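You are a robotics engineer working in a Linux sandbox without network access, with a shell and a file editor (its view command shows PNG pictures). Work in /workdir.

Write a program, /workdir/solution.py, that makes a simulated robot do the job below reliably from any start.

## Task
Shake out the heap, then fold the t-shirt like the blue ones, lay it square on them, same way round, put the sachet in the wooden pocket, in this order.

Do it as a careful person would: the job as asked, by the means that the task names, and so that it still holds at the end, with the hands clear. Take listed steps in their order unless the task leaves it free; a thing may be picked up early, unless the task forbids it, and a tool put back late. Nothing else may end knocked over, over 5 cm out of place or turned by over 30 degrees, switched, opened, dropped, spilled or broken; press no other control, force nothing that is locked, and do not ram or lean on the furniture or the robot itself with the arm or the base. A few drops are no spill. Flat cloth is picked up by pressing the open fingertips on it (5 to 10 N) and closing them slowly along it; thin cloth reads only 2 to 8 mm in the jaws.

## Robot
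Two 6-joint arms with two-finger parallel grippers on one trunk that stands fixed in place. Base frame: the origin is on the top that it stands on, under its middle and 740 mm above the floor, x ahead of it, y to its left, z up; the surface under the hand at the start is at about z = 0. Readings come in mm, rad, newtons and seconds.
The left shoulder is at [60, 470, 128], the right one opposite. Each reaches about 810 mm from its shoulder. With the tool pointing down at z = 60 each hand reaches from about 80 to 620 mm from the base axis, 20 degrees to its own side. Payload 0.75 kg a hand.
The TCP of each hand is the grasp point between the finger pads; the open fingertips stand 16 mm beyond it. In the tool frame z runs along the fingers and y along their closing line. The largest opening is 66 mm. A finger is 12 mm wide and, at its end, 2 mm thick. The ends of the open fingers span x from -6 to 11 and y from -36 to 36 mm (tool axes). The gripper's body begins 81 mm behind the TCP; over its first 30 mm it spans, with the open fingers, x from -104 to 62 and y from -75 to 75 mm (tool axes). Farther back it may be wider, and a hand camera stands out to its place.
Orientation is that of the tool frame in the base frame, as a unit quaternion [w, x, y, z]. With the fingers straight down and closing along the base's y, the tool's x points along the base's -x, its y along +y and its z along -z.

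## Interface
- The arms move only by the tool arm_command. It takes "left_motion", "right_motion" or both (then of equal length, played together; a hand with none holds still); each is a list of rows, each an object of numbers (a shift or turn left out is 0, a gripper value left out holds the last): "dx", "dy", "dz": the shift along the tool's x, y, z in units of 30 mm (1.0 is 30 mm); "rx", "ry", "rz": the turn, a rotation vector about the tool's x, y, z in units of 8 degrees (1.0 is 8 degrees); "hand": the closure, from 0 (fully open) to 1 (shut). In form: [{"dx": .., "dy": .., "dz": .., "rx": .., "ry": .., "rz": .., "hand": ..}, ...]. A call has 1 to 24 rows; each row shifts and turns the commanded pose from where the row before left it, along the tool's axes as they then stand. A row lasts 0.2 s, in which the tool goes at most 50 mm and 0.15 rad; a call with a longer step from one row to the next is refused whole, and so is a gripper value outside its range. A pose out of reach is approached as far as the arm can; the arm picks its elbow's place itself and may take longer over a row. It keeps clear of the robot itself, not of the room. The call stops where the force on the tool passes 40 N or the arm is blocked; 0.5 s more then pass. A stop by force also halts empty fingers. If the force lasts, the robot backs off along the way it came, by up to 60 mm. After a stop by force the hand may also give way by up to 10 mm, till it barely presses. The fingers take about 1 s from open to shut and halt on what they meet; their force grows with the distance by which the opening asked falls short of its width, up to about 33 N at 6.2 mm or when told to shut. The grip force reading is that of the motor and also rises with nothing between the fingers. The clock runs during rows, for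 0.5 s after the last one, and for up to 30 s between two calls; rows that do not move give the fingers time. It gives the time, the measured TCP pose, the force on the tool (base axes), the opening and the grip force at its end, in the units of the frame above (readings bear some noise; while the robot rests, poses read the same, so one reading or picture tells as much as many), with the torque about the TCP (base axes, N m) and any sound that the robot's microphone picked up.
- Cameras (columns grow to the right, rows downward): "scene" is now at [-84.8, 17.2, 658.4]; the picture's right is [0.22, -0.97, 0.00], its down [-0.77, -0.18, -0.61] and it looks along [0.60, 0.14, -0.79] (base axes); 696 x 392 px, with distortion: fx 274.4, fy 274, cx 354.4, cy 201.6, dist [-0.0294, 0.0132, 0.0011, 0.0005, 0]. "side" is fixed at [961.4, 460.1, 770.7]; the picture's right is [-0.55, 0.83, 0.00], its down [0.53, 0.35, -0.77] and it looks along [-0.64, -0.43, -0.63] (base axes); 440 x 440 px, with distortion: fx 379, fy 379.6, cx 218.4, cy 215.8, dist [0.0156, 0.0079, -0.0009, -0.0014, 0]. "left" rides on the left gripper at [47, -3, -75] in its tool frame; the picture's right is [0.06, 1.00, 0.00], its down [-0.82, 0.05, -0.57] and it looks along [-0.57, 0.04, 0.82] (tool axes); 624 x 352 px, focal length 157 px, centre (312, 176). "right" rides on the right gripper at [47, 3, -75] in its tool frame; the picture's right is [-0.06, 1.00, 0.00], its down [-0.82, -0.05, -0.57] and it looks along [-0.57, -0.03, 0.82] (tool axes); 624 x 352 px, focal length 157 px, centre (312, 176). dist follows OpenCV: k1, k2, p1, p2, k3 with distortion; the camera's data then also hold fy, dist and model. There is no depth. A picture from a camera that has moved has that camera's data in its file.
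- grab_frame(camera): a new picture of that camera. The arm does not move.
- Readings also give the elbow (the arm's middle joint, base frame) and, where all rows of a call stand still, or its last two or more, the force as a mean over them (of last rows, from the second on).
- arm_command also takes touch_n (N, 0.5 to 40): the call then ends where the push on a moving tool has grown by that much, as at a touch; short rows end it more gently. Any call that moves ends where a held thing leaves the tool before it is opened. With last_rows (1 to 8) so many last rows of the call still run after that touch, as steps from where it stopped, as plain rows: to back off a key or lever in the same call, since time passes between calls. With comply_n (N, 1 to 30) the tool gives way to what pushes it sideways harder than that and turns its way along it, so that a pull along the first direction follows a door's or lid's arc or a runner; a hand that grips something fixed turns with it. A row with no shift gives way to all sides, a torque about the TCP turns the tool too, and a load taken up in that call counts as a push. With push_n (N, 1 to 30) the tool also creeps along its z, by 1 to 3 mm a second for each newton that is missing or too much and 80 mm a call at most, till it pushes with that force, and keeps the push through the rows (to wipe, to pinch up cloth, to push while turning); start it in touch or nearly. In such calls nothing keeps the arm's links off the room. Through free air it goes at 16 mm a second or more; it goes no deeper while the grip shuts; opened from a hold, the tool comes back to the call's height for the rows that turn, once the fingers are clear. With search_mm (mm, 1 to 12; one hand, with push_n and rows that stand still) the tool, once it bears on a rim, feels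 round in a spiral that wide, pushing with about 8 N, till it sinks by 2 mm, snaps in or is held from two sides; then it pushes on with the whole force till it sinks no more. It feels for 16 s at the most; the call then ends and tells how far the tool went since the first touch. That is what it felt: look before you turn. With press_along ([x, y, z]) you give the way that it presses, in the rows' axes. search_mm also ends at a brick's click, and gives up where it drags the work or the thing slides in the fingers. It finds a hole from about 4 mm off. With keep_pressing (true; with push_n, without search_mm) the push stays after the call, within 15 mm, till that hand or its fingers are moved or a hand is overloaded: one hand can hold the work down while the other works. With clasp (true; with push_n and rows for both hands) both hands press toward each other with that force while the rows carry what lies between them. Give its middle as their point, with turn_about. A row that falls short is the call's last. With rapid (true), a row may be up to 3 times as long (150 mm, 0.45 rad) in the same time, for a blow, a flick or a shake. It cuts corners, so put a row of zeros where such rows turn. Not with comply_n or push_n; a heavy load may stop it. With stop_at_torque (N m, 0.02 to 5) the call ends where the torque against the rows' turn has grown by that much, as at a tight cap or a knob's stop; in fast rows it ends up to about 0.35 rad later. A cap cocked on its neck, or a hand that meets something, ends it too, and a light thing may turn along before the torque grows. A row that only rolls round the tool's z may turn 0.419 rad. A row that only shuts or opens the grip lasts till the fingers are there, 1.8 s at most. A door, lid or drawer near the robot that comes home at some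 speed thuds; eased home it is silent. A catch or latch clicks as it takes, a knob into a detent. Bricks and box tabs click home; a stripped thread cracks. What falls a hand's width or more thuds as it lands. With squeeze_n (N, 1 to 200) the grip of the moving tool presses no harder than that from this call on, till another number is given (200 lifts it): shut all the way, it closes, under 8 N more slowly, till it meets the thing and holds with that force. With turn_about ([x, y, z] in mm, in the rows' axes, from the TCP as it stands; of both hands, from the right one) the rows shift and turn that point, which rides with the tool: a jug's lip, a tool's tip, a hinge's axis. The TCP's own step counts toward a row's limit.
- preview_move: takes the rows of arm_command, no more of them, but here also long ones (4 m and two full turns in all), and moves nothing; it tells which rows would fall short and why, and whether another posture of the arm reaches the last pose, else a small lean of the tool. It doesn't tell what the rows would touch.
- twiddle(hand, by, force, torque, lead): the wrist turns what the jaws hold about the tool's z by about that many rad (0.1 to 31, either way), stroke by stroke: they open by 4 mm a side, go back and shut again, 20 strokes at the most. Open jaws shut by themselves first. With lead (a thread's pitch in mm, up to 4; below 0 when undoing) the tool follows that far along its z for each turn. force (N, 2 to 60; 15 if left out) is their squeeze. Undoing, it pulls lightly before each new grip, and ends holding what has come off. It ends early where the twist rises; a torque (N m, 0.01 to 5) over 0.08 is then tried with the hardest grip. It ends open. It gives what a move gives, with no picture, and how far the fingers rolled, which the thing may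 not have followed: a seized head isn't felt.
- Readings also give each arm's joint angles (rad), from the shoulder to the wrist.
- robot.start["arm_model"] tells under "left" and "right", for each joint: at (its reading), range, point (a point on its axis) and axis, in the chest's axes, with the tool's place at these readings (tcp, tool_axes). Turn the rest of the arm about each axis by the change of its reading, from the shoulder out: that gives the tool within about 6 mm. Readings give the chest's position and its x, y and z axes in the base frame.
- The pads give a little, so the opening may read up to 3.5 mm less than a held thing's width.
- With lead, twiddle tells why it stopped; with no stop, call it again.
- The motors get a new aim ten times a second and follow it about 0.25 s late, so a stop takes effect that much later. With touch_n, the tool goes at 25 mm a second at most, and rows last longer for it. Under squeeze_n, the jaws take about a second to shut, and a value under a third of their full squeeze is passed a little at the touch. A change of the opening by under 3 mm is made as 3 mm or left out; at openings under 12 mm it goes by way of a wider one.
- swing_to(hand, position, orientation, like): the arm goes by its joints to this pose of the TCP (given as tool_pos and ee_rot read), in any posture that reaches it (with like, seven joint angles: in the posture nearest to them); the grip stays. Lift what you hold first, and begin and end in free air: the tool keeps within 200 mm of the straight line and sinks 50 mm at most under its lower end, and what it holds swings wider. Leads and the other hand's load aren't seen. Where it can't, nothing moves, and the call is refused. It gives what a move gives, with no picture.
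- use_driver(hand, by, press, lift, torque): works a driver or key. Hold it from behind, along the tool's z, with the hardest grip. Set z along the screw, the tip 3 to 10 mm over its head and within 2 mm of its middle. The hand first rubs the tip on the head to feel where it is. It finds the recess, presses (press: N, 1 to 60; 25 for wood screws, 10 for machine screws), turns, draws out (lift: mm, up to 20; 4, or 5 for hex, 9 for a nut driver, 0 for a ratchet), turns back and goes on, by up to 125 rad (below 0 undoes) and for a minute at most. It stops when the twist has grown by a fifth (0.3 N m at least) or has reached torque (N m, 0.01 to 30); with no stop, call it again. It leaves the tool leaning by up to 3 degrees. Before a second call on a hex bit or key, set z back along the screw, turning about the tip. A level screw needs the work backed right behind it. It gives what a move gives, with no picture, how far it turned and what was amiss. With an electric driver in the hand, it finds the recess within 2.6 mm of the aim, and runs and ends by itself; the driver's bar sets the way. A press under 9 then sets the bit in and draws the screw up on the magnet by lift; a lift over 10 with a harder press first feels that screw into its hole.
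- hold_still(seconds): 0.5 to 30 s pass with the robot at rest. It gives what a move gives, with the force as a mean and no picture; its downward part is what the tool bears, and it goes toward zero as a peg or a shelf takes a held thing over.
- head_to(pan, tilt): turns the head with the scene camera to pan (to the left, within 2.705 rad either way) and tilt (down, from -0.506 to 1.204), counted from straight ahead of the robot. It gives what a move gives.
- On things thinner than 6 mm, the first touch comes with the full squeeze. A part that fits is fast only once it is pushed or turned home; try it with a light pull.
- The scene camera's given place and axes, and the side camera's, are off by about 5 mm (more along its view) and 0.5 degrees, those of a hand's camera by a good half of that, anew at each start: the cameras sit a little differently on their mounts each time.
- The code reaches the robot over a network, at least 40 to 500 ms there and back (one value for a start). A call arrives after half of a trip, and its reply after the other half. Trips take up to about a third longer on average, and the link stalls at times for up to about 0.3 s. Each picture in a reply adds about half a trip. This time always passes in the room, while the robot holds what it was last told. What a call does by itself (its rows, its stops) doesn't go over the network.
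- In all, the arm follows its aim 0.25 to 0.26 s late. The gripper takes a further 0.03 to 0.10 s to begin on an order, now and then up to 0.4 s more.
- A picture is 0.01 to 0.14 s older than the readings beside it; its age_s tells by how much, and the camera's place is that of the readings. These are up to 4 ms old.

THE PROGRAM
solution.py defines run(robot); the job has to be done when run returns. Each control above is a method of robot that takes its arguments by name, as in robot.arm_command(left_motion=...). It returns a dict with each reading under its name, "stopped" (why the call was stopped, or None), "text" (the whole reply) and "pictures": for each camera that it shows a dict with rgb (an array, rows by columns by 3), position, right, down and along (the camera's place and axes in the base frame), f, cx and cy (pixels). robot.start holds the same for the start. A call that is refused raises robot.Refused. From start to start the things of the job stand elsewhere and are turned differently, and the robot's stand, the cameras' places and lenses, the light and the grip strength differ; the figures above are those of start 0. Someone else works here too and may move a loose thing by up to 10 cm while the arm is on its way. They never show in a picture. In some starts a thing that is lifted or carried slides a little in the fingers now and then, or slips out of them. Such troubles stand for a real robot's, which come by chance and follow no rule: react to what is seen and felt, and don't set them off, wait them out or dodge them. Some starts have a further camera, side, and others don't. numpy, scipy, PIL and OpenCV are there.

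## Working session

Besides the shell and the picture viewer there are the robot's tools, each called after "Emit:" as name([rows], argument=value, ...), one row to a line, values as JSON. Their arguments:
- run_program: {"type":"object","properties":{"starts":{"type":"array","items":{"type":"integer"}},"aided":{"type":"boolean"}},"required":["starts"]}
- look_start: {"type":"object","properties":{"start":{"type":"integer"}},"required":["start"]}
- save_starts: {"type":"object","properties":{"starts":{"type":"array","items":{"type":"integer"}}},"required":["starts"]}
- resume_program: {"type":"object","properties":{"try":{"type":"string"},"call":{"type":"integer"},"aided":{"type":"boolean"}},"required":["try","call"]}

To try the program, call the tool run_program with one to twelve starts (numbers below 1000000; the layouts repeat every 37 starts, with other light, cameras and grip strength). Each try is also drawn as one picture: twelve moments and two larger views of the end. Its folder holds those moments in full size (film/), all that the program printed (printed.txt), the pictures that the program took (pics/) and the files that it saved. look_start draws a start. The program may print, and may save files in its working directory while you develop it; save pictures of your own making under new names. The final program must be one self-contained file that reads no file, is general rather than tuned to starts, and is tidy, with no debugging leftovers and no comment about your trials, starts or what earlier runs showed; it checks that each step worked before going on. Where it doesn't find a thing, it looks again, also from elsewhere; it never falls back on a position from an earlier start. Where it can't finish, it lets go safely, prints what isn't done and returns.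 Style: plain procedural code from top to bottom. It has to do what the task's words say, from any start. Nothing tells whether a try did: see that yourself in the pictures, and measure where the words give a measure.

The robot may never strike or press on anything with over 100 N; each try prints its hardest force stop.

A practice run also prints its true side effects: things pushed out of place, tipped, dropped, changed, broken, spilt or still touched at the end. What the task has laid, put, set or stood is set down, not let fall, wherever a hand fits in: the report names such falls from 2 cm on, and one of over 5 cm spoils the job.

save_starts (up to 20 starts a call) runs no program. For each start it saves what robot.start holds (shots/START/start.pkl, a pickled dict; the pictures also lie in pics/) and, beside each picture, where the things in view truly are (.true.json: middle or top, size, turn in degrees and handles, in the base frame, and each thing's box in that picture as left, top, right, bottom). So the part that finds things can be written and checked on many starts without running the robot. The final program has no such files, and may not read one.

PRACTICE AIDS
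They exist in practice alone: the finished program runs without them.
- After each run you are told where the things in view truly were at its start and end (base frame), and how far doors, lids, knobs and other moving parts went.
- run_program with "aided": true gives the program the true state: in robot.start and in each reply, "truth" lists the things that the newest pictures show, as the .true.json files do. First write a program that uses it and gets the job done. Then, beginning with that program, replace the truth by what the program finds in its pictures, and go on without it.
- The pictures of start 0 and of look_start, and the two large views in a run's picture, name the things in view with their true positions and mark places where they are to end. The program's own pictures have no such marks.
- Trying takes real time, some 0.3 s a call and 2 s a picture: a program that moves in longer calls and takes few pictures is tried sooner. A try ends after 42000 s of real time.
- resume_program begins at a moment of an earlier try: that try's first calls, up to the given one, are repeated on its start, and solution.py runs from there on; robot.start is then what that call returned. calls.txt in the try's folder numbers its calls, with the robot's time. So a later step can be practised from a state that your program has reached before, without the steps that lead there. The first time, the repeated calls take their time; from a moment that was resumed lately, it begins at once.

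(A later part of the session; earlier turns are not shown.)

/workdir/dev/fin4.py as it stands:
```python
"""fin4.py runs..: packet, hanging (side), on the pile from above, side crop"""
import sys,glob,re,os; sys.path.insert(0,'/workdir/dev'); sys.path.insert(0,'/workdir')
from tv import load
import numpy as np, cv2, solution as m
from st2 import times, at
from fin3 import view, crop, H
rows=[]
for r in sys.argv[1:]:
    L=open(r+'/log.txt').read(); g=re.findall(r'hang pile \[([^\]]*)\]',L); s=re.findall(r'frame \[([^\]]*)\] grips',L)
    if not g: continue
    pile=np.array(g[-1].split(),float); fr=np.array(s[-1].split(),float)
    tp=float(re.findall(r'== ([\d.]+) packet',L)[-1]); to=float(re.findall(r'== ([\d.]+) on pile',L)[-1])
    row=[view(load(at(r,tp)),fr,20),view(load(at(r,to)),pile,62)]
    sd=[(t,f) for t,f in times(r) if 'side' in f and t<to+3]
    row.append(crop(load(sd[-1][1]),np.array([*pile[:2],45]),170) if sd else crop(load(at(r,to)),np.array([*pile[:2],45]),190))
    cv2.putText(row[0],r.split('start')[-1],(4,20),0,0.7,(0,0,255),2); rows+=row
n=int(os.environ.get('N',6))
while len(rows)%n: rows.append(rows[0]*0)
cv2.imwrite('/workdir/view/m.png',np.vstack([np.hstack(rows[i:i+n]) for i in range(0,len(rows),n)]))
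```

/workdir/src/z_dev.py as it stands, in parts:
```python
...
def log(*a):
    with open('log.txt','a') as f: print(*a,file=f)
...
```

View /workdir/view/m.png

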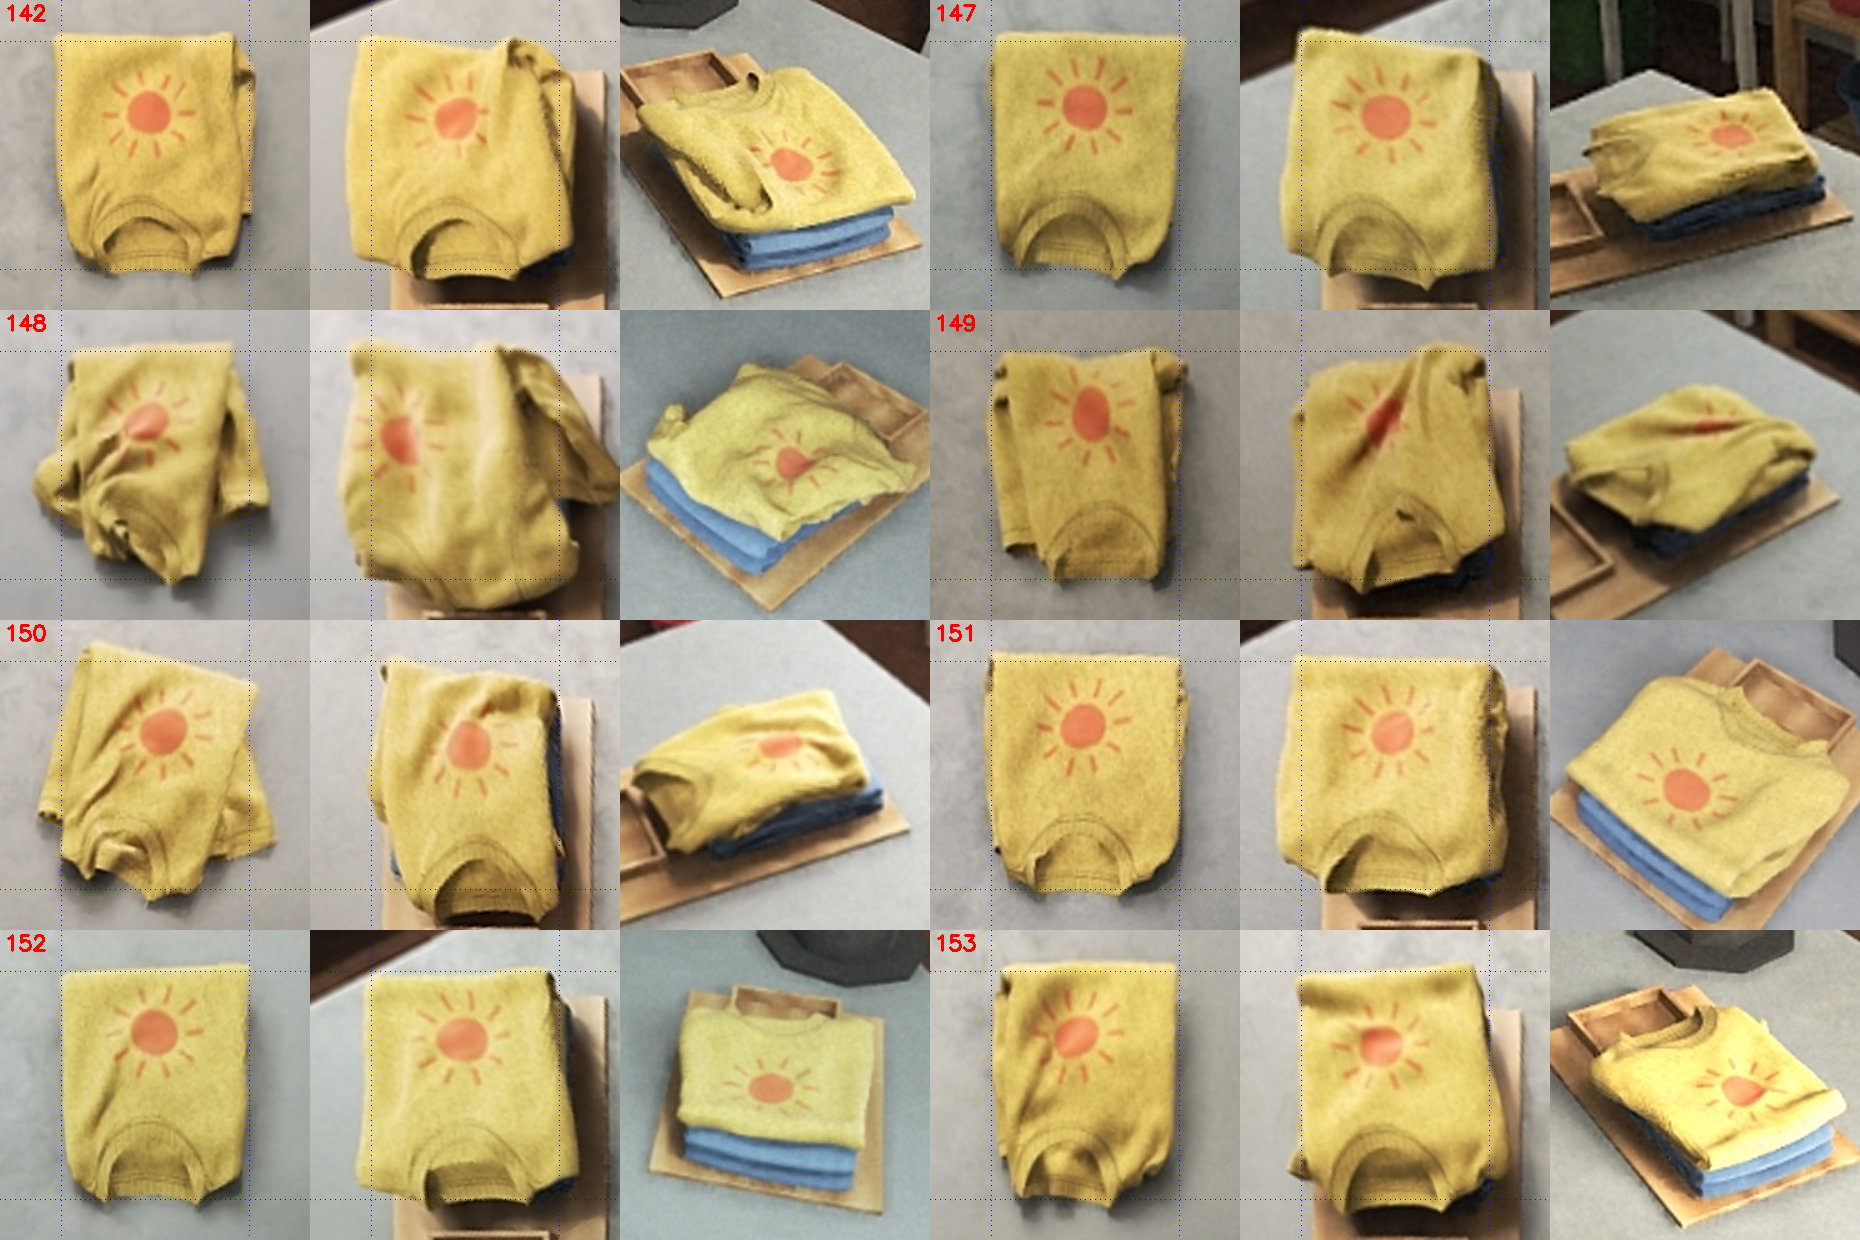

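```bash
cd /workdir/runs && K=flat,waist,strip,mid,packet S=1.6 python3 ../dev/st2.py 037_start148 037_start149 037_start150 037_start143; sed -n '/strip/,/packet/p' 037_start150/log.txt | cut -c1-200
```

```text
== 116.5 strip [317.8 -67.3   1.5] [-200.  237.] [(20, 97, 87), (60, 99, 129), (100, 98, 112), (140, 94, 87), (180, 88, 74), (220, 87, 75), (260, 82, 76), (300, 79, 77), (340, 74, 80), (380, 67, 82)]
      truth {'centre': [334.0, -60.0, 9.0], 'corners': [[114.0, 32.0, 3.0], [163.0, -196.0, 2.0], [525.0, -138.0, 11.0], [550.0, -7.0, 2.0]], 'top_z': 37.0, 'own_corners': [[159.0, -188.0, 9.0], [123.
   corner left 233 68
   corner right 231 82
   match left [-14.  16.] miss 0.019
   edge left -7.0 rely 1.0
   edge left 3.0 rely 1.0
   match right [-14.   0.] miss 0.02
   edge right 2.0 rely 1.0
   edge right None rely 1.0
   lag {'left': array([ 1.7, -1.6,  6.9]), 'right': array([-0.9,  3. ,  4.8])} F {'left': np.float64(2.3), 'right': np.float64(2.3)}
[down] t=122.4
    l tip=[521.    9.4   2. ] err=[ 1.1 -2.1  8.5] F=[0.6, -0.1, 5.7] w=38.8 g=0.0
    r tip=[ 520.4 -138.     6.4] err=[0.5 4.8 9.2] F=[-2.4, -1.1, 9.2] w=38.8 g=0.2
[down] t=123.2
    l tip=[522.4   8.5   1.9] err=[ 2.5 -3.  14.9] F=[-1.1, 1.5, 10.1] w=38.4 g=0.0
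[pinch] t=125.3
    l tip=[525.1   9.4  -1. ] err=[22.8 13.4 14.4] F=[8.5, 5.8, 12.3] w=0.0 g=20.7
    r tip=[ 514.3 -129.7    7. ] err=[11.2 -0.4 12.2] F=[8.0, 1.7, 11.7] w=1.9 g=28.9
   MISSED ['left']
   match left [-18.   4.] miss 0.043
   edge left -5.0 rely 1.0
   edge left -2.0 rely 1.0
   lag {'left': array([-2.2, -1.3,  1.6])} F {'left': np.float64(0.1)}
[down] t=131.2
    l tip=[511.3  -6.1   5.8] err=[-0.4 -3.8  7.7] F=[1.8, -1.7, 1.7] w=41.8 g=0.2
[down] t=132.3
    l tip=[512.9  -7.5   1.6] err=[ 1.3 -5.2 15.5] F=[0.6, -0.4, 6.9] w=41.9 g=0.0
[pinch] t=134.3
    l tip=[507.2 -18.    2.7] err=[13.7  0.3 23.6] F=[4.9, 1.3, 15.2] w=3.4 g=29.3
   hem [-195.  -11.] drag [84.  0.] {'left': array([196.45633744,  40.        ]), 'right': array([199.65571492, -64.77089705])} 58.38544852733777
   hem now [-123.  -16.]
[landed] t=142.4
    l tip=[164.8 -13.8  19.9] err=[ 3.6 -1.   5.9] F=[-0.1, 1.0, 1.9] w=2.8 g=29.2
    r tip=[ 163.9 -132.2   20.7] err=[3.9 4.1 6.7] F=[0.0, 1.3, 2.8] w=1.7 g=29.1
== 146.4 packet [217. 228.] [-129.  129.]
```

View /workdir/view/m.png

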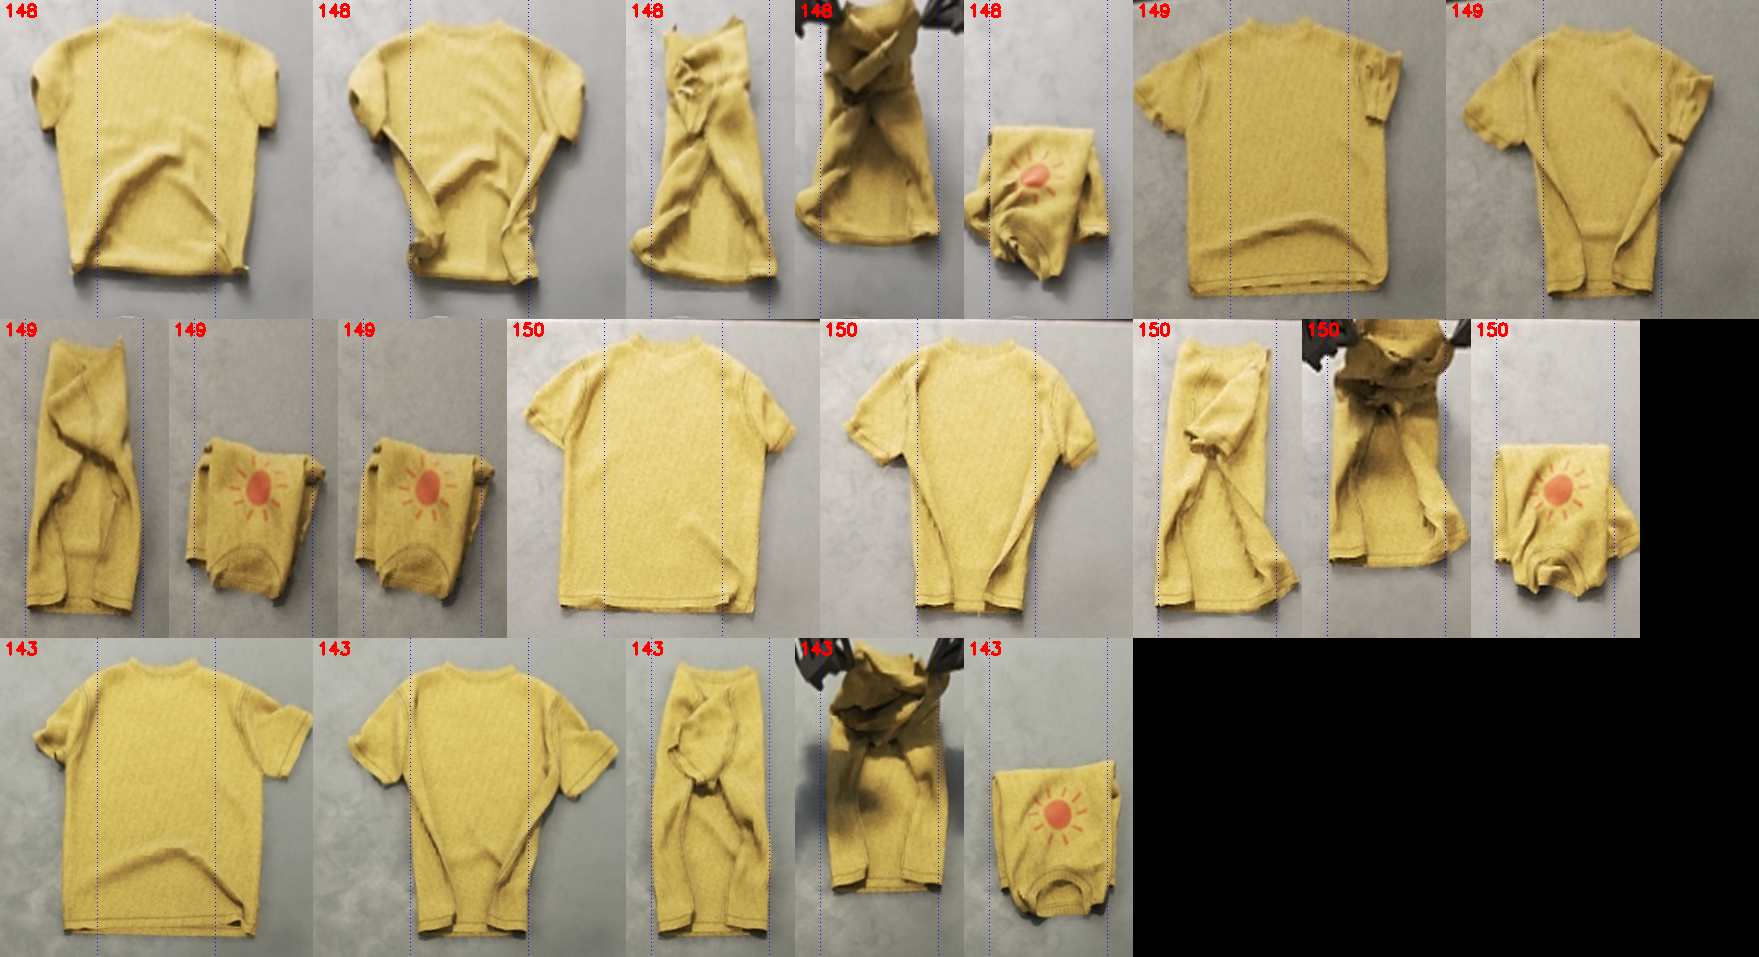

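```bash
cd /workdir/runs && ls /workdir /workdir/dev; cat > ../dev/wd.py <<'EOF'
import re,sys,numpy as np
for r in sys.argv[1:]:
    L=open(r+'/log.txt').read()
    s=re.findall(r'strip \[[^\]]*\] \[([^\]]*)\] (\[.*\])',L); o=re.findall(r'on pile: near far left left right right \[([^\]]*)\]',L)
    if not s or not o: continue
    st=eval(s[-1][1]); o=np.array(o[-1].split(),float)
    c=re.findall(r"sides cuff \{'left': array\(\[([^\]]*)\]\), 'right': array\(\[([^\]]*)\]",L)[0]
    fl=re.findall(r'shake out .* hem ([\d.]+) area ([\d.]+)',L)[-1]
    print(r[:3],r.split('start')[-1].rjust(4),'flat',fl[0],int(float(fl[1])/1000),'cuffs',[np.array(x.split(','),float).astype(int).tolist() for x in c],'strip',' '.join('%3d'%(a+b) for u,a,b in st),'| near %3d far %3d len %3d'%(189+o[2]+o[4],189+o[3]+o[5],229+o[0]+o[1]),'miss',L.count('MISSED'))
EOF
python3 ../dev/wd.py 035_* 036_* 037_*
```

```text
/workdir:
__pycache__
build.sh
dev
pics
runs
shots
solution.py
src
src_020
src_021
src_023
src_025
src_027
src_032
src_035
src_036
src_C
start0
view

/workdir/dev:
base2.py
base3.py
base4.py
chk2.py
chkp.py
cm.py
col.py
crop.py
cz.py
dry.py
dry2.py
dry3.py
dry4.py
dry5.py
dry6.py
dry7.py
dryx.py
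e1.py
e2.py
e3.py
eb.py
ed.py
edit27.py
ex.py
exp1.py
expo.py
fake.py
fin.py
fin2.py
fin3.py
fin4.py
fstat.py
h13.py
hang.py
hang2.py
hc.py
hg.py
job3.py
job4.py
job_s.py
layouts.py
lays.py
lays2.py
lib.py
mk.sh
mkexp.py
mont.py
offs.py
overview.py
own.py
packs.py
pin.py
plc.py
prof.py
ps.py
pst.py
reg.npy
reg.py
reg2.py
rs.py
run007.py
runner.py
seq.py
sh.py
sheet.py
slv.py
sq.py
st2.py
strips.py
t1.py
t10.py
t2.py
t3.py
t4.py
t5.py
t6.py
t7.py
t8.py
t9.py
task.py
task2.py
task3.py
task4.py
tops.py
tv.py
vision.py
vision2.py
wstat.py
zoom.py
035  129 flat 2.7 134 cuffs [[254, 201], [276, 185]] strip 177 178 178 177 174 172 172 169 166 166 | near 246 far 202 len 235 miss 0
035  130 flat 2.7 141 cuffs [[242, 214], [273, 183]] strip 165 172 176 174 172 170 168 165 163 158 | near 198 far 175 len 245 miss 0
035  131 flat 3.0 145 cuffs [[259, 214], [285, 204]] strip 176 178 188 190 189 186 185 182 175 162 | near 227 far 201 len 252 miss 2
035  132 flat 2.1 144 cuffs [[255, 211], [289, 207]] strip 179 183 194 192 191 188 182 177 173 161 | near 235 far 208 len 240 miss 1
035  133 flat 2.8 137 cuffs [[274, 218], [314, 190]] strip 156 165 169 168 168 161 154 152 147 141 | near 215 far 185 len 242 miss 1
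035  134 flat 2.7 144 cuffs [[255, 209], [265, 193]] strip 174 177 182 180 181 180 176 172 172 166 | near 222 far 186 len 252 miss 0
035  135 flat 2.6 148 cuffs [[266, 217], [278, 220]] strip 166 172 174 171 168 166 164 162 159 150 | near 210 far 191 len 247 miss 1
035  136 flat 2.6 151 cuffs [[262, 214], [284, 218]] strip 168 172 178 180 174 172 168 162 158 148 | near 206 far 184 len 245 miss 0
035  137 flat 1.9 147 cuffs [[248, 193], [292, 193]] strip 166 173 183 188 188 182 178 170 164 158 | near 209 far 182 len 242 miss 0
035  138 flat 2.9 145 cuffs [[259, 195], [262, 202]] strip 176 182 187 190 188 186 182 178 174 170 | near 226 far 192 len 249 miss 1
035  140 flat 3.1 142 cuffs [[260, 217], [281, 182]] strip 166 172 180 180 178 175 173 165 163 154 | near 211 far 185 len 255 miss 1
035  178 flat 3.1 140 cuffs [[323, 175], [251, 208]] strip 179 181 189 189 181 181 179 172 166 155 | near 235 far 209 len 229 miss 1
036  129 flat 3.3 132 cuffs [[260, 207], [272, 179]] strip 151 152 153 154 156 157 154 155 154 147 | near 202 far 163 len 236 miss 1
036  130 flat 2.3 141 cuffs [[264, 208], [274, 192]] strip 161 166 172 168 163 162 159 156 154 148 | near 200 far 176 len 245 miss 0
036  132 flat 2.9 144 cuffs [[259, 223], [300, 202]] strip 175 180 186 184 181 173 167 162 158 149 | near 198 far 185 len 237 miss 1
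036  133 flat 2.0 137 cuffs [[242, 189], [279, 191]] strip 156 161 158 150 150 144 138 141 152 124 | near 191 far 159 len 241 miss 1
036  134 flat 2.7 149 cuffs [[254, 222], [276, 211]] strip 166 172 176 176 172 168 164 159 153 148 | near 196 far 178 len 253 miss 0
036  135 flat 2.4 146 cuffs [[267, 213], [259, 204]] strip 176 172 170 161 155 150 148 142 140 138 | near 202 far 169 len 248 miss 0
036  136 flat 2.1 148 cuffs [[256, 202], [272, 229]] strip 160 164 166 160 155 154 152 159 160 145 | near 196 far 180 len 255 miss 0
036  137 flat 1.8 150 cuffs [[271, 219], [278, 214]] strip 170 174 178 170 166 163 156 154 162 140 | near 205 far 182 len 234 miss 0
036  138 flat 2.9 147 cuffs [[272, 212], [264, 218]] strip 185 184 181 172 168 166 162 161 157 155 | near 207 far 197 len 248 miss 4
036  140 flat 3.4 142 cuffs [[262, 219], [276, 192]] strip 162 159 155 153 151 150 148 155 147 144 | near 192 far 151 len 253 miss 0
036  178 flat 3.3 138 cuffs [[325, 172], [266, 193]] strip 149 155 162 167 164 156 152 152 147 139 | near 218 far 171 len 236 miss 0
037  142 flat 1.7 144 cuffs [[261, 207], [270, 211]] strip 179 182 190 190 184 181 178 176 169 163 | near 227 far 220 len 242 miss 1
037  143 flat 2.0 145 cuffs [[282, 204], [284, 218]] strip 177 181 187 192 186 180 176 173 164 152 | near 237 far 206 len 240 miss 1
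037  144 flat 2.7 145 cuffs [[257, 206], [269, 196]] strip 174 183 187 180 178 175 169 166 160 156 | near 205 far 193 len 338 miss 2
037  145 flat 2.7 148 cuffs [[261, 215], [270, 222]] strip 169 172 178 177 176 173 169 164 161 152 | near 199 far 189 len 235 miss 0
037  146 flat 2.7 154 cuffs [[270, 228], [287, 222]] strip 172 179 182 182 177 174 172 168 159 152 | near 229 far 196 len 251 miss 1
037  147 flat 2.2 152 cuffs [[252, 212], [277, 213]] strip 174 178 186 186 186 186 182 174 167 159 | near 210 far 196 len 263 miss 1
037  148 flat 4.1 131 cuffs [[274, 189], [273, 182]] strip   0 221 223 181 167 159 148 137 129 128 | near 291 far 207 len 263 miss 9
037  149 flat 2.9 144 cuffs [[266, 214], [315, 179]] strip 168 178 182 181 173 163 154 143 139 131 | near 210 far 187 len 246 miss 0
037  150 flat 1.9 141 cuffs [[264, 207], [256, 186]] strip 184 228 210 181 162 162 158 156 154 149 | near 184 far 162 len 257 miss 4
037  151 flat 2.7 139 cuffs [[265, 173], [274, 203]] strip 180 183 188 186 182 182 178 171 168 162 | near 225 far 211 len 238 miss 0
037  152 flat 1.9 152 cuffs [[260, 216], [277, 220]] strip 159 168 182 186 184 185 180 170 168 153 | near 211 far 192 len 239 miss 0
037  153 flat 2.2 143 cuffs [[267, 211], [279, 211]] strip 170 173 176 174 174 170 168 162 160 151 | near 207 far 178 len 248 miss 1
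```

```bash
cd /workdir; cd runs; python3 ../dev/fin4.py 036_start1{29,32,34,36,37,38,78,30}
```

```text
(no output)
```

View /workdir/view/m.png

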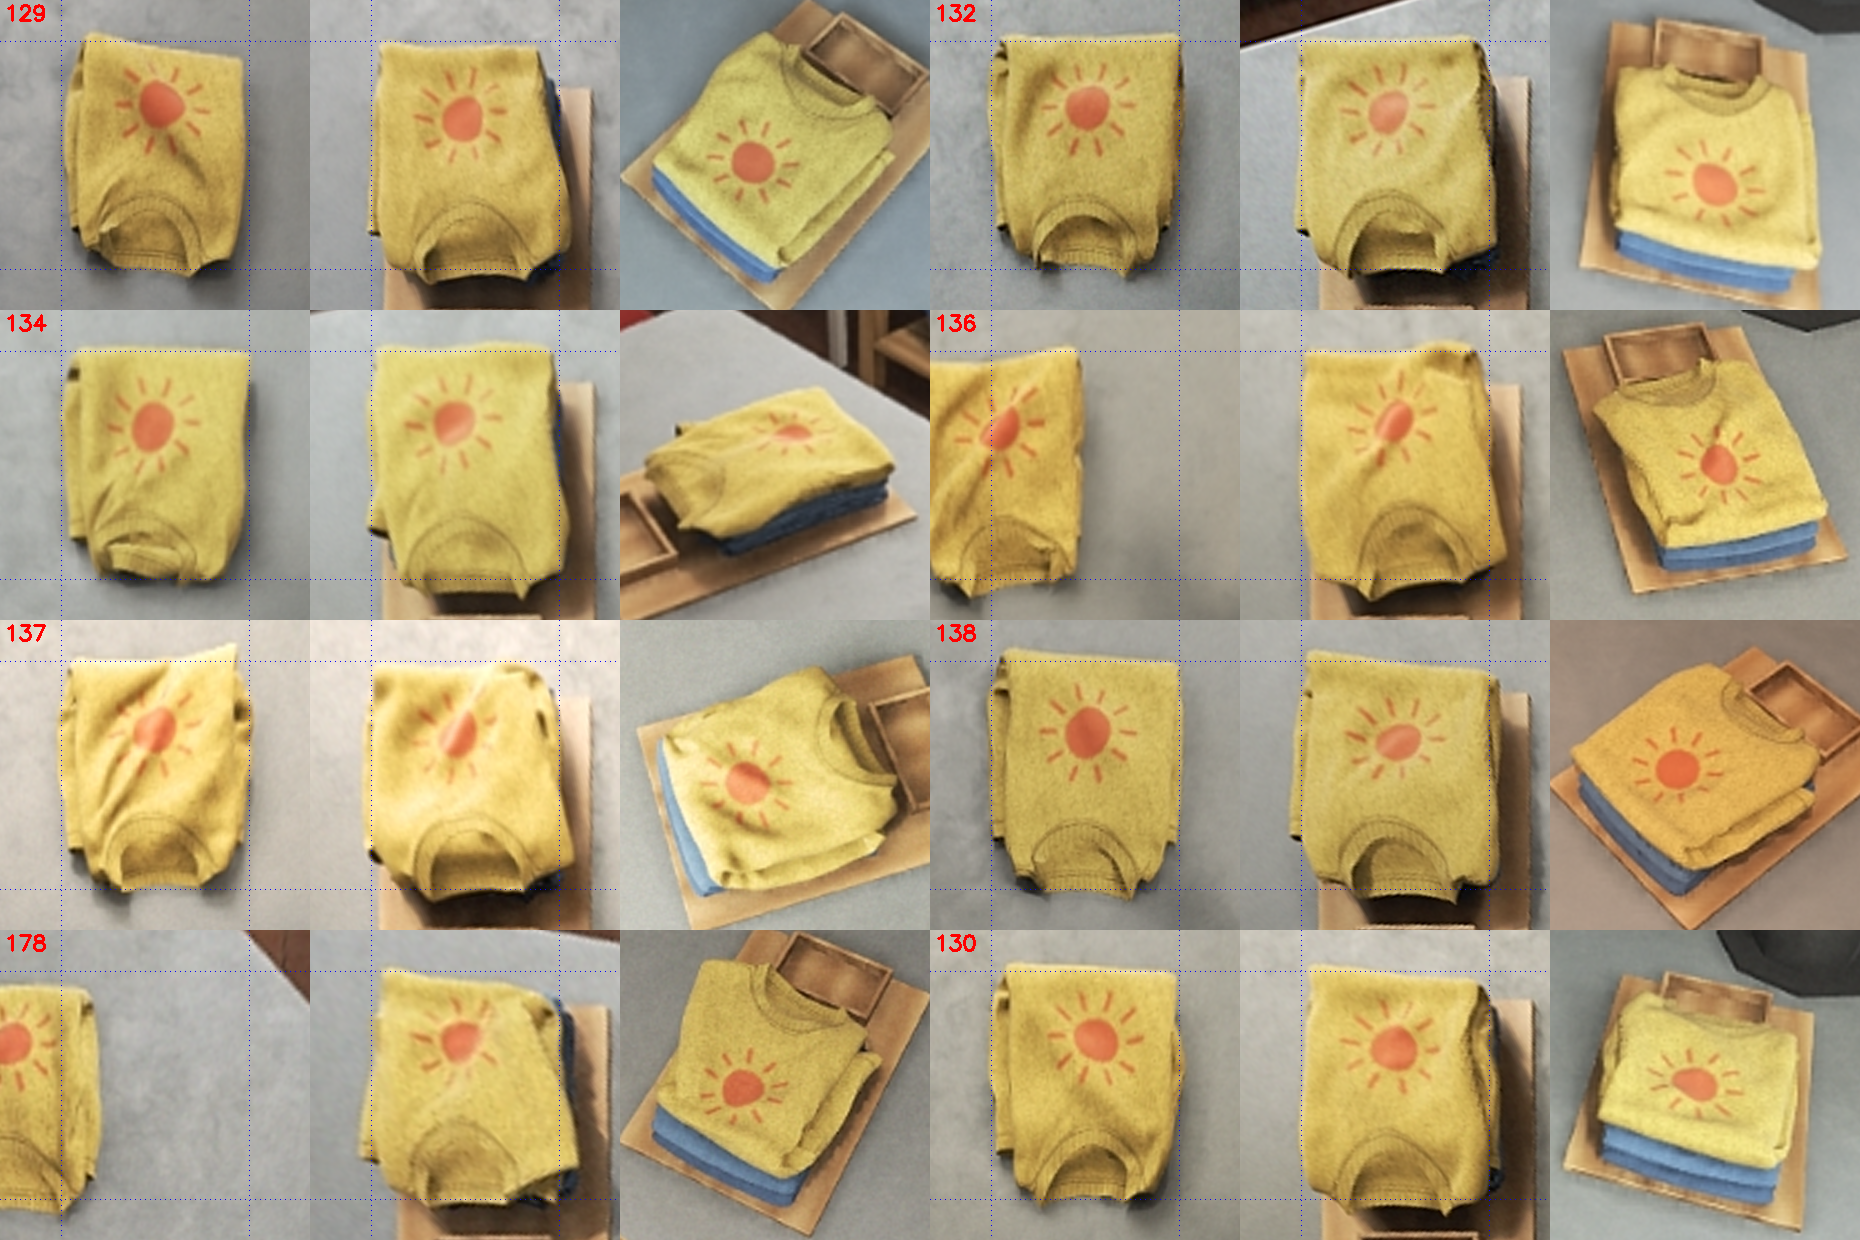

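```bash
cd /workdir/runs && ls -d 03* | sed 's/_.*//' | uniq -c; cat > ../dev/pst2.py <<'EOF'
import re,sys,numpy as np
want=sys.argv[1]
for r in sys.argv[2:]:
    L=open(r+'/log.txt').read().splitlines(); stage='?'; last={}; n={}; ed={'l':[],'r':[]}; first={}
    for i,l in enumerate(L):
        if l.startswith('=='):
            n={}
            for k,v in(('shake out','heap'),('sides waist','waist'),('sides cuff','cuff'),('strip','shoulder'),('board','fold'),('packet','fold')):
                if k in l: stage=v
        if 'match' in l and stage=='heap': stage='hem'
        mm=re.match(r'\s+match (l|r)',l)
        if mm: ed[mm[1]]=[]
        mm=re.match(r'\s+edge (l|r)\w+ (\S+)',l)
        if mm: ed[mm[1]].append(mm[2])
        if l.startswith('[down]') or l.startswith('[pinch]'):
            for k in(1,2):
                m=re.match(r'\s+([lr]) tip=\[([^\]]*)\] err=\[([^\]]*)\] F=\[([^\]]*)\] w=([\d.]+)',L[i+k]) if i+k<len(L) else None
                if not m: break
                h=m[1]; p=np.array(m[2].split(),float); e=np.array(m[3].split(),float); F=np.array(m[4].split(','),float)
                if l.startswith('[down]'): last[h]=(p,F,float(m[5]))
                else:
                    n[h]=n.get(h,0)+1
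                    if stage==want: print(r[:3],r.split('start')[-1].rjust(4),h,'try',n[h],'w %4.1f'%float(m[5]),'z %5.1f -> %5.1f'%(last[h][0][2],p[2]),'F %4.1f -> %4.1f'%(last[h][1][2],F[2]),'span %.0f'%last[h][2],'moved',np.round(p[:2]-last[h][0][:2]),'edges',ed[h],'<<<<' if float(m[5])<1.7 else '')
EOF
python3 ../dev/pst2.py shoulder 035_* 036_* 037_*
```

```text
     12 032
      1 033
      1 034
     12 035
     12 036
     12 037
035  129 l try 1 w  3.2 z   3.9 ->   3.9 F 12.9 -> 10.7 span 38 moved [-10. -13.] edges ['-4.0', '0.0'] 
035  129 r try 1 w  1.9 z   5.3 ->   4.2 F 13.7 ->  9.7 span 39 moved [-10.  11.] edges ['-3.0', 'None'] 
035  130 l try 1 w  2.7 z   7.1 ->   7.3 F 10.1 -> 10.2 span 39 moved [ -9. -11.] edges ['-3.0', '9.0'] 
035  130 r try 1 w  3.6 z   6.1 ->   6.6 F 13.8 -> 13.1 span 38 moved [-5. 13.] edges ['-4.0', '4.0'] 
035  131 l try 1 w  1.8 z   5.9 ->   5.7 F 14.3 -> 14.8 span 38 moved [ -6. -10.] edges ['-2.0', '2.0'] 
035  131 r try 1 w  1.4 z   4.2 ->   2.9 F 11.0 -> 10.0 span 39 moved [-10.  13.] edges ['-1.0', '3.0'] <<<<
035  131 l try 2 w  2.5 z   6.5 ->   6.0 F 10.9 -> 12.4 span 42 moved [ -9. -10.] edges ['-2.0', '2.0'] 
035  131 r try 2 w  2.2 z   2.5 ->   3.9 F 11.0 -> 12.6 span 39 moved [-8. 11.] edges ['-2.0', '2.0'] 
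035  132 l try 1 w  3.4 z   7.6 ->   8.0 F 12.7 -> 13.4 span 39 moved [ -6. -10.] edges ['-5.0', '4.0'] 
035  132 r try 1 w  1.8 z   5.2 ->   4.7 F 12.6 -> 10.6 span 38 moved [-8. 12.] edges ['1.0', '4.0'] 
035  132 r try 2 w  3.0 z   4.5 ->   5.9 F 11.2 -> 14.1 span 42 moved [-6. 10.] edges ['-1.0', 'None'] 
035  133 l try 1 w  2.2 z   4.3 ->   3.4 F  9.0 -> 10.3 span 39 moved [ -9. -14.] edges ['2.0', '1.0'] 
035  133 r try 1 w  3.7 z  12.3 ->  13.7 F 11.0 -> 14.1 span 39 moved [-10.  11.] edges ['-3.0', '-1.0'] 
035  134 l try 1 w  2.2 z   5.6 ->   4.9 F 19.4 -> 14.2 span 38 moved [ -8. -10.] edges ['-5.0', '4.0'] 
035  134 r try 1 w  2.9 z   4.3 ->   4.6 F 16.2 -> 14.8 span 38 moved [-4. 12.] edges ['-2.0', '5.0'] 
035  135 l try 1 w  2.3 z   4.9 ->   5.7 F  7.8 -> 12.4 span 39 moved [ -7. -12.] edges ['-3.0', '-2.0'] 
035  135 r try 1 w  1.8 z   6.5 ->   5.1 F 14.9 -> 11.2 span 39 moved [-9. 12.] edges ['-2.0', '7.0'] 
035  135 r try 2 w  3.1 z   6.0 ->   6.7 F 11.3 -> 15.9 span 42 moved [-7. 11.] edges ['5.0', '-7.0'] 
035  136 l try 1 w  3.4 z   8.6 ->   9.8 F 14.5 -> 11.8 span 39 moved [-10. -13.] edges ['-2.0', '0.0'] 
035  136 r try 1 w  2.7 z   9.0 ->   9.7 F 12.0 -> 13.8 span 39 moved [-4. 11.] edges ['1.0', '3.0'] 
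035  137 l try 1 w  2.8 z   7.2 ->   7.0 F  8.3 -> 11.6 span 39 moved [ -8. -12.] edges ['-6.0', '6.0'] 
035  137 r try 1 w  2.8 z   9.0 ->   9.4 F 19.9 -> 14.7 span 39 moved [-6. 12.] edges ['-2.0', '-1.0'] 
035  138 l try 1 w  2.0 z   5.6 ->   4.1 F 11.3 -> 10.2 span 39 moved [ -9. -13.] edges ['-1.0', '3.0'] 
035  138 r try 1 w  0.0 z   7.3 ->   4.1 F 13.3 -> 10.8 span 38 moved [ 3. -4.] edges ['-1.0', '4.0'] <<<<
035  138 r try 2 w  3.0 z   6.5 ->   7.4 F 11.7 -> 12.2 span 41 moved [-7. 14.] edges ['-9.0', '7.0'] 
035  140 l try 1 w  2.6 z   8.5 ->   8.6 F 16.3 -> 14.6 span 38 moved [ -6. -10.] edges ['-3.0', '1.0'] 
035  140 r try 1 w  3.1 z   3.8 ->   4.5 F 14.2 -> 16.1 span 38 moved [-4. 12.] edges ['-4.0', 'None'] 
035  178 l try 1 w  3.2 z   6.2 ->   6.2 F 14.1 -> 15.8 span 38 moved [ -3. -13.] edges ['-5.0', '6.0'] 
035  178 r try 1 w  1.2 z  13.0 ->  14.1 F 16.7 -> 15.7 span 38 moved [-6.  9.] edges ['1.0', '-1.0'] <<<<
035  178 r try 2 w  2.4 z  13.9 ->  13.3 F 11.8 -> 13.6 span 41 moved [-11.  11.] edges ['-3.0', '3.0'] 
036  129 l try 1 w  2.9 z   4.3 ->   3.9 F 14.3 -> 14.6 span 39 moved [ -5. -13.] edges ['-3.0', '0.0'] 
036  129 r try 1 w  1.6 z   5.1 ->   3.9 F 19.6 -> 13.4 span 38 moved [-7. 12.] edges ['-3.0', '6.0'] <<<<
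036  129 r try 2 w  2.9 z   5.0 ->   5.2 F 13.4 -> 10.6 span 41 moved [-10.  12.] edges ['-2.0', '-4.0'] 
036  130 l try 1 w  3.1 z   6.7 ->   6.6 F 13.4 -> 11.6 span 38 moved [-10. -14.] edges ['-1.0', '6.0'] 
036  130 r try 1 w  3.1 z   6.0 ->   6.5 F  9.2 -> 11.9 span 39 moved [-8. 11.] edges ['0.0', '0.0'] 
036  131 l try 1 w  3.2 z   5.7 ->   6.6 F 13.4 -> 10.9 span 38 moved [-10. -12.] edges ['-5.0', '-3.0'] 
036  131 r try 1 w  2.2 z   4.1 ->   2.5 F 13.5 -> 10.1 span 38 moved [-9. 13.] edges ['-4.0', 'None'] 
036  132 l try 1 w  3.4 z   8.0 ->   8.5 F 11.5 ->  9.9 span 38 moved [-10. -11.] edges ['-3.0', '1.0'] 
036  132 r try 1 w  0.0 z   5.0 ->   2.5 F 15.1 -> 13.0 span 37 moved [ 6. -5.] edges ['-2.0', '5.0'] <<<<
036  132 r try 2 w  2.2 z   5.2 ->   6.1 F  9.6 -> 13.8 span 42 moved [-7. 11.] edges ['-8.0', '-2.0'] 
036  133 l try 1 w  2.6 z   4.5 ->   5.1 F 13.5 -> 14.4 span 39 moved [ -6. -10.] edges ['-12.0', '4.0'] 
036  133 r try 1 w  3.2 z  10.4 ->  11.2 F 10.4 -> 14.9 span 39 moved [-9. 12.] edges ['1.0', '-2.0'] 
036  134 l try 1 w  2.6 z   5.4 ->   5.9 F 14.7 -> 12.1 span 38 moved [ -8. -13.] edges ['0.0', '1.0'] 
036  134 r try 1 w  2.6 z   4.2 ->   4.6 F 19.5 -> 16.0 span 38 moved [-4. 10.] edges ['-2.0', '4.0'] 
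036  135 l try 1 w  2.3 z   5.2 ->   6.5 F 14.2 -> 15.4 span 38 moved [ -7. -10.] edges ['-6.0', '-4.0'] 
036  135 r try 1 w  3.2 z   6.6 ->   6.5 F 15.9 -> 11.8 span 38 moved [-8. 12.] edges ['-4.0', '0.0'] 
036  136 l try 1 w  3.4 z   8.5 ->   9.7 F 10.7 -> 16.1 span 39 moved [ -6. -12.] edges ['-11.0', 'None'] 
036  136 r try 1 w  3.4 z   8.8 ->   9.5 F 10.3 -> 12.9 span 38 moved [-8. 11.] edges ['1.0', '-1.0'] 
036  137 l try 1 w  3.4 z   7.0 ->   7.2 F 18.4 -> 14.2 span 38 moved [ -6. -12.] edges ['-7.0', '0.0'] 
036  137 r try 1 w  2.8 z   8.8 ->   9.5 F 20.4 -> 15.7 span 38 moved [-5.  9.] edges ['3.0', 'None'] 
036  138 l try 1 w  3.6 z   6.5 ->   5.6 F 15.1 -> 14.4 span 39 moved [ -7. -14.] edges ['-9.0', 'None'] 
036  138 r try 1 w  0.0 z   7.1 ->   6.2 F  8.5 -> 13.1 span 38 moved [-6. 14.] edges ['-2.0', '7.0'] <<<<
036  138 r try 2 w  3.0 z   6.0 ->   6.7 F  8.3 -> 12.1 span 41 moved [-5. 11.] edges ['1.0', '-1.0'] 
036  140 l try 1 w  2.1 z   8.1 ->   8.6 F 15.5 -> 13.1 span 38 moved [ -8. -10.] edges ['-3.0', '2.0'] 
036  140 r try 1 w  2.6 z   3.8 ->   4.1 F  8.5 -> 12.7 span 39 moved [-6. 13.] edges ['1.0', '0.0'] 
036  178 l try 1 w  3.2 z   6.1 ->   6.5 F  9.9 -> 12.7 span 39 moved [ -7. -12.] edges ['-4.0', '-2.0'] 
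036  178 r try 1 w  2.4 z  12.0 ->  12.7 F 14.2 -> 12.7 span 38 moved [-9. 12.] edges ['-2.0', '-1.0'] 
037  142 l try 1 w  0.0 z   3.8 ->  -0.2 F 13.6 -> 13.9 span 38 moved [4. 3.] edges ['-4.0', '10.0'] <<<<
037  142 r try 1 w  3.1 z   9.2 ->   9.9 F 12.8 -> 13.9 span 38 moved [-6. 10.] edges ['-4.0', 'None'] 
037  142 l try 2 w  3.4 z   3.8 ->   4.4 F 17.0 -> 12.2 span 42 moved [ -9. -12.] edges ['-8.0', '2.0'] 
037  143 l try 1 w  1.6 z   2.5 ->  -0.5 F 11.2 -> 10.1 span 38 moved [-10. -14.] edges ['-10.0', '0.0'] <<<<
037  143 r try 1 w  2.9 z  12.5 ->  12.6 F 14.1 -> 12.3 span 38 moved [-8.  7.] edges ['-3.0', 'None'] 
037  143 l try 2 w  2.9 z   1.8 ->   3.0 F  8.4 -> 13.1 span 41 moved [-10. -15.] edges ['-12.0', '-2.0'] 
037  144 l try 1 w  2.2 z   8.2 ->   8.1 F 15.9 -> 13.1 span 38 moved [ -8. -13.] edges ['-4.0', '4.0'] 
037  144 r try 1 w  0.0 z   3.5 ->   0.4 F 11.2 ->  9.3 span 38 moved [ 1. -1.] edges ['0.0', '0.0'] <<<<
037  144 r try 2 w  2.1 z   2.7 ->   3.3 F  9.5 -> 13.1 span 42 moved [-8. 11.] edges ['-3.0', '5.0'] 
037  145 l try 1 w  3.0 z   6.1 ->   6.7 F  9.8 -> 10.9 span 39 moved [ -7. -10.] edges ['0.0', '0.0'] 
037  145 r try 1 w  2.1 z   6.2 ->   6.3 F 10.6 -> 12.8 span 38 moved [-6. 12.] edges ['-4.0', '6.0'] 
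037  146 l try 1 w  1.4 z   8.3 ->   8.0 F 15.6 -> 11.7 span 38 moved [ -8. -12.] edges ['-4.0', '0.0'] <<<<
037  146 r try 1 w  3.4 z   6.7 ->   7.5 F 12.8 -> 11.8 span 39 moved [-8. 13.] edges ['0.0', '0.0'] 
037  146 l try 2 w  1.9 z   7.7 ->   9.2 F 14.2 -> 13.0 span 41 moved [-10. -12.] edges ['-3.0', '0.0'] 
037  147 l try 1 w  2.8 z   6.4 ->   6.5 F 16.5 ->  9.6 span 38 moved [ -9. -16.] edges ['-1.0', '0.0'] 
037  147 r try 1 w  1.8 z   6.6 ->   5.3 F 15.9 -> 12.6 span 38 moved [-10.   9.] edges ['-2.0', '6.0'] 
037  147 r try 2 w  3.2 z   6.6 ->   7.3 F  6.6 -> 14.4 span 42 moved [-10.  11.] edges ['0.0', '-6.0'] 
037  148 l try 1 w  3.4 z   5.0 ->   4.4 F 12.6 -> 11.5 span 38 moved [ -7. -12.] edges ['0.0', '0.0'] 
037  148 r try 1 w  0.0 z   3.5 ->   3.4 F 16.6 -> 10.5 span 38 moved [-8. 12.] edges ['-11.0', '-2.0'] <<<<
037  148 r try 2 w  0.0 z   2.6 ->   2.6 F 10.2 -> 12.5 span 42 moved [-9. 11.] edges ['-11.0', '0.0'] <<<<
037  148 r try 3 w  1.6 z   5.9 ->   3.2 F 12.3 ->  9.9 span 52 moved [-12.  14.] edges ['-11.0', '-3.0'] <<<<
037  149 l try 1 w  2.0 z  17.2 ->  18.5 F  8.5 -> 12.1 span 39 moved [ -7. -11.] edges ['None', 'None'] 
037  149 r try 1 w  3.6 z   9.2 ->   9.4 F  8.0 -> 14.1 span 39 moved [-6. 14.] edges ['-2.0', '-6.0'] 
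037  150 l try 1 w  0.0 z   1.9 ->  -1.0 F 10.1 -> 12.3 span 38 moved [3. 1.] edges ['-7.0', '3.0'] <<<<
037  150 r try 1 w  1.9 z   6.4 ->   7.0 F  9.2 -> 11.7 span 39 moved [-6.  8.] edges ['2.0', 'None'] 
037  150 l try 2 w  3.4 z   1.6 ->   2.7 F  6.9 -> 15.2 span 42 moved [ -6. -10.] edges ['-5.0', '-2.0'] 
037  151 l try 1 w  2.6 z   5.3 ->   4.8 F 13.7 -> 12.0 span 39 moved [ -9. -12.] edges ['-4.0', '6.0'] 
037  151 r try 1 w  2.2 z   3.2 ->   1.5 F 20.9 -> 10.1 span 38 moved [-8. 10.] edges ['-5.0', '3.0'] 
037  152 l try 1 w  2.6 z   7.0 ->   7.0 F 10.3 -> 12.2 span 38 moved [ -8. -11.] edges ['0.0', '0.0'] 
037  152 r try 1 w  2.2 z   7.6 ->   6.7 F 15.7 -> 10.3 span 38 moved [-8. 10.] edges ['-1.0', '4.0'] 
037  153 l try 1 w  2.0 z   5.4 ->   5.0 F 10.7 -> 10.2 span 39 moved [ -8. -12.] edges ['0.0', '-1.0'] 
037  153 r try 1 w  0.0 z   7.0 ->   3.9 F 13.5 ->  9.6 span 38 moved [-10.  12.] edges ['-2.0', '2.0'] <<<<
037  153 r try 2 w  2.0 z   6.9 ->   5.8 F 14.6 -> 10.6 span 41 moved [-9. 11.] edges ['0.0', '2.0'] 
```

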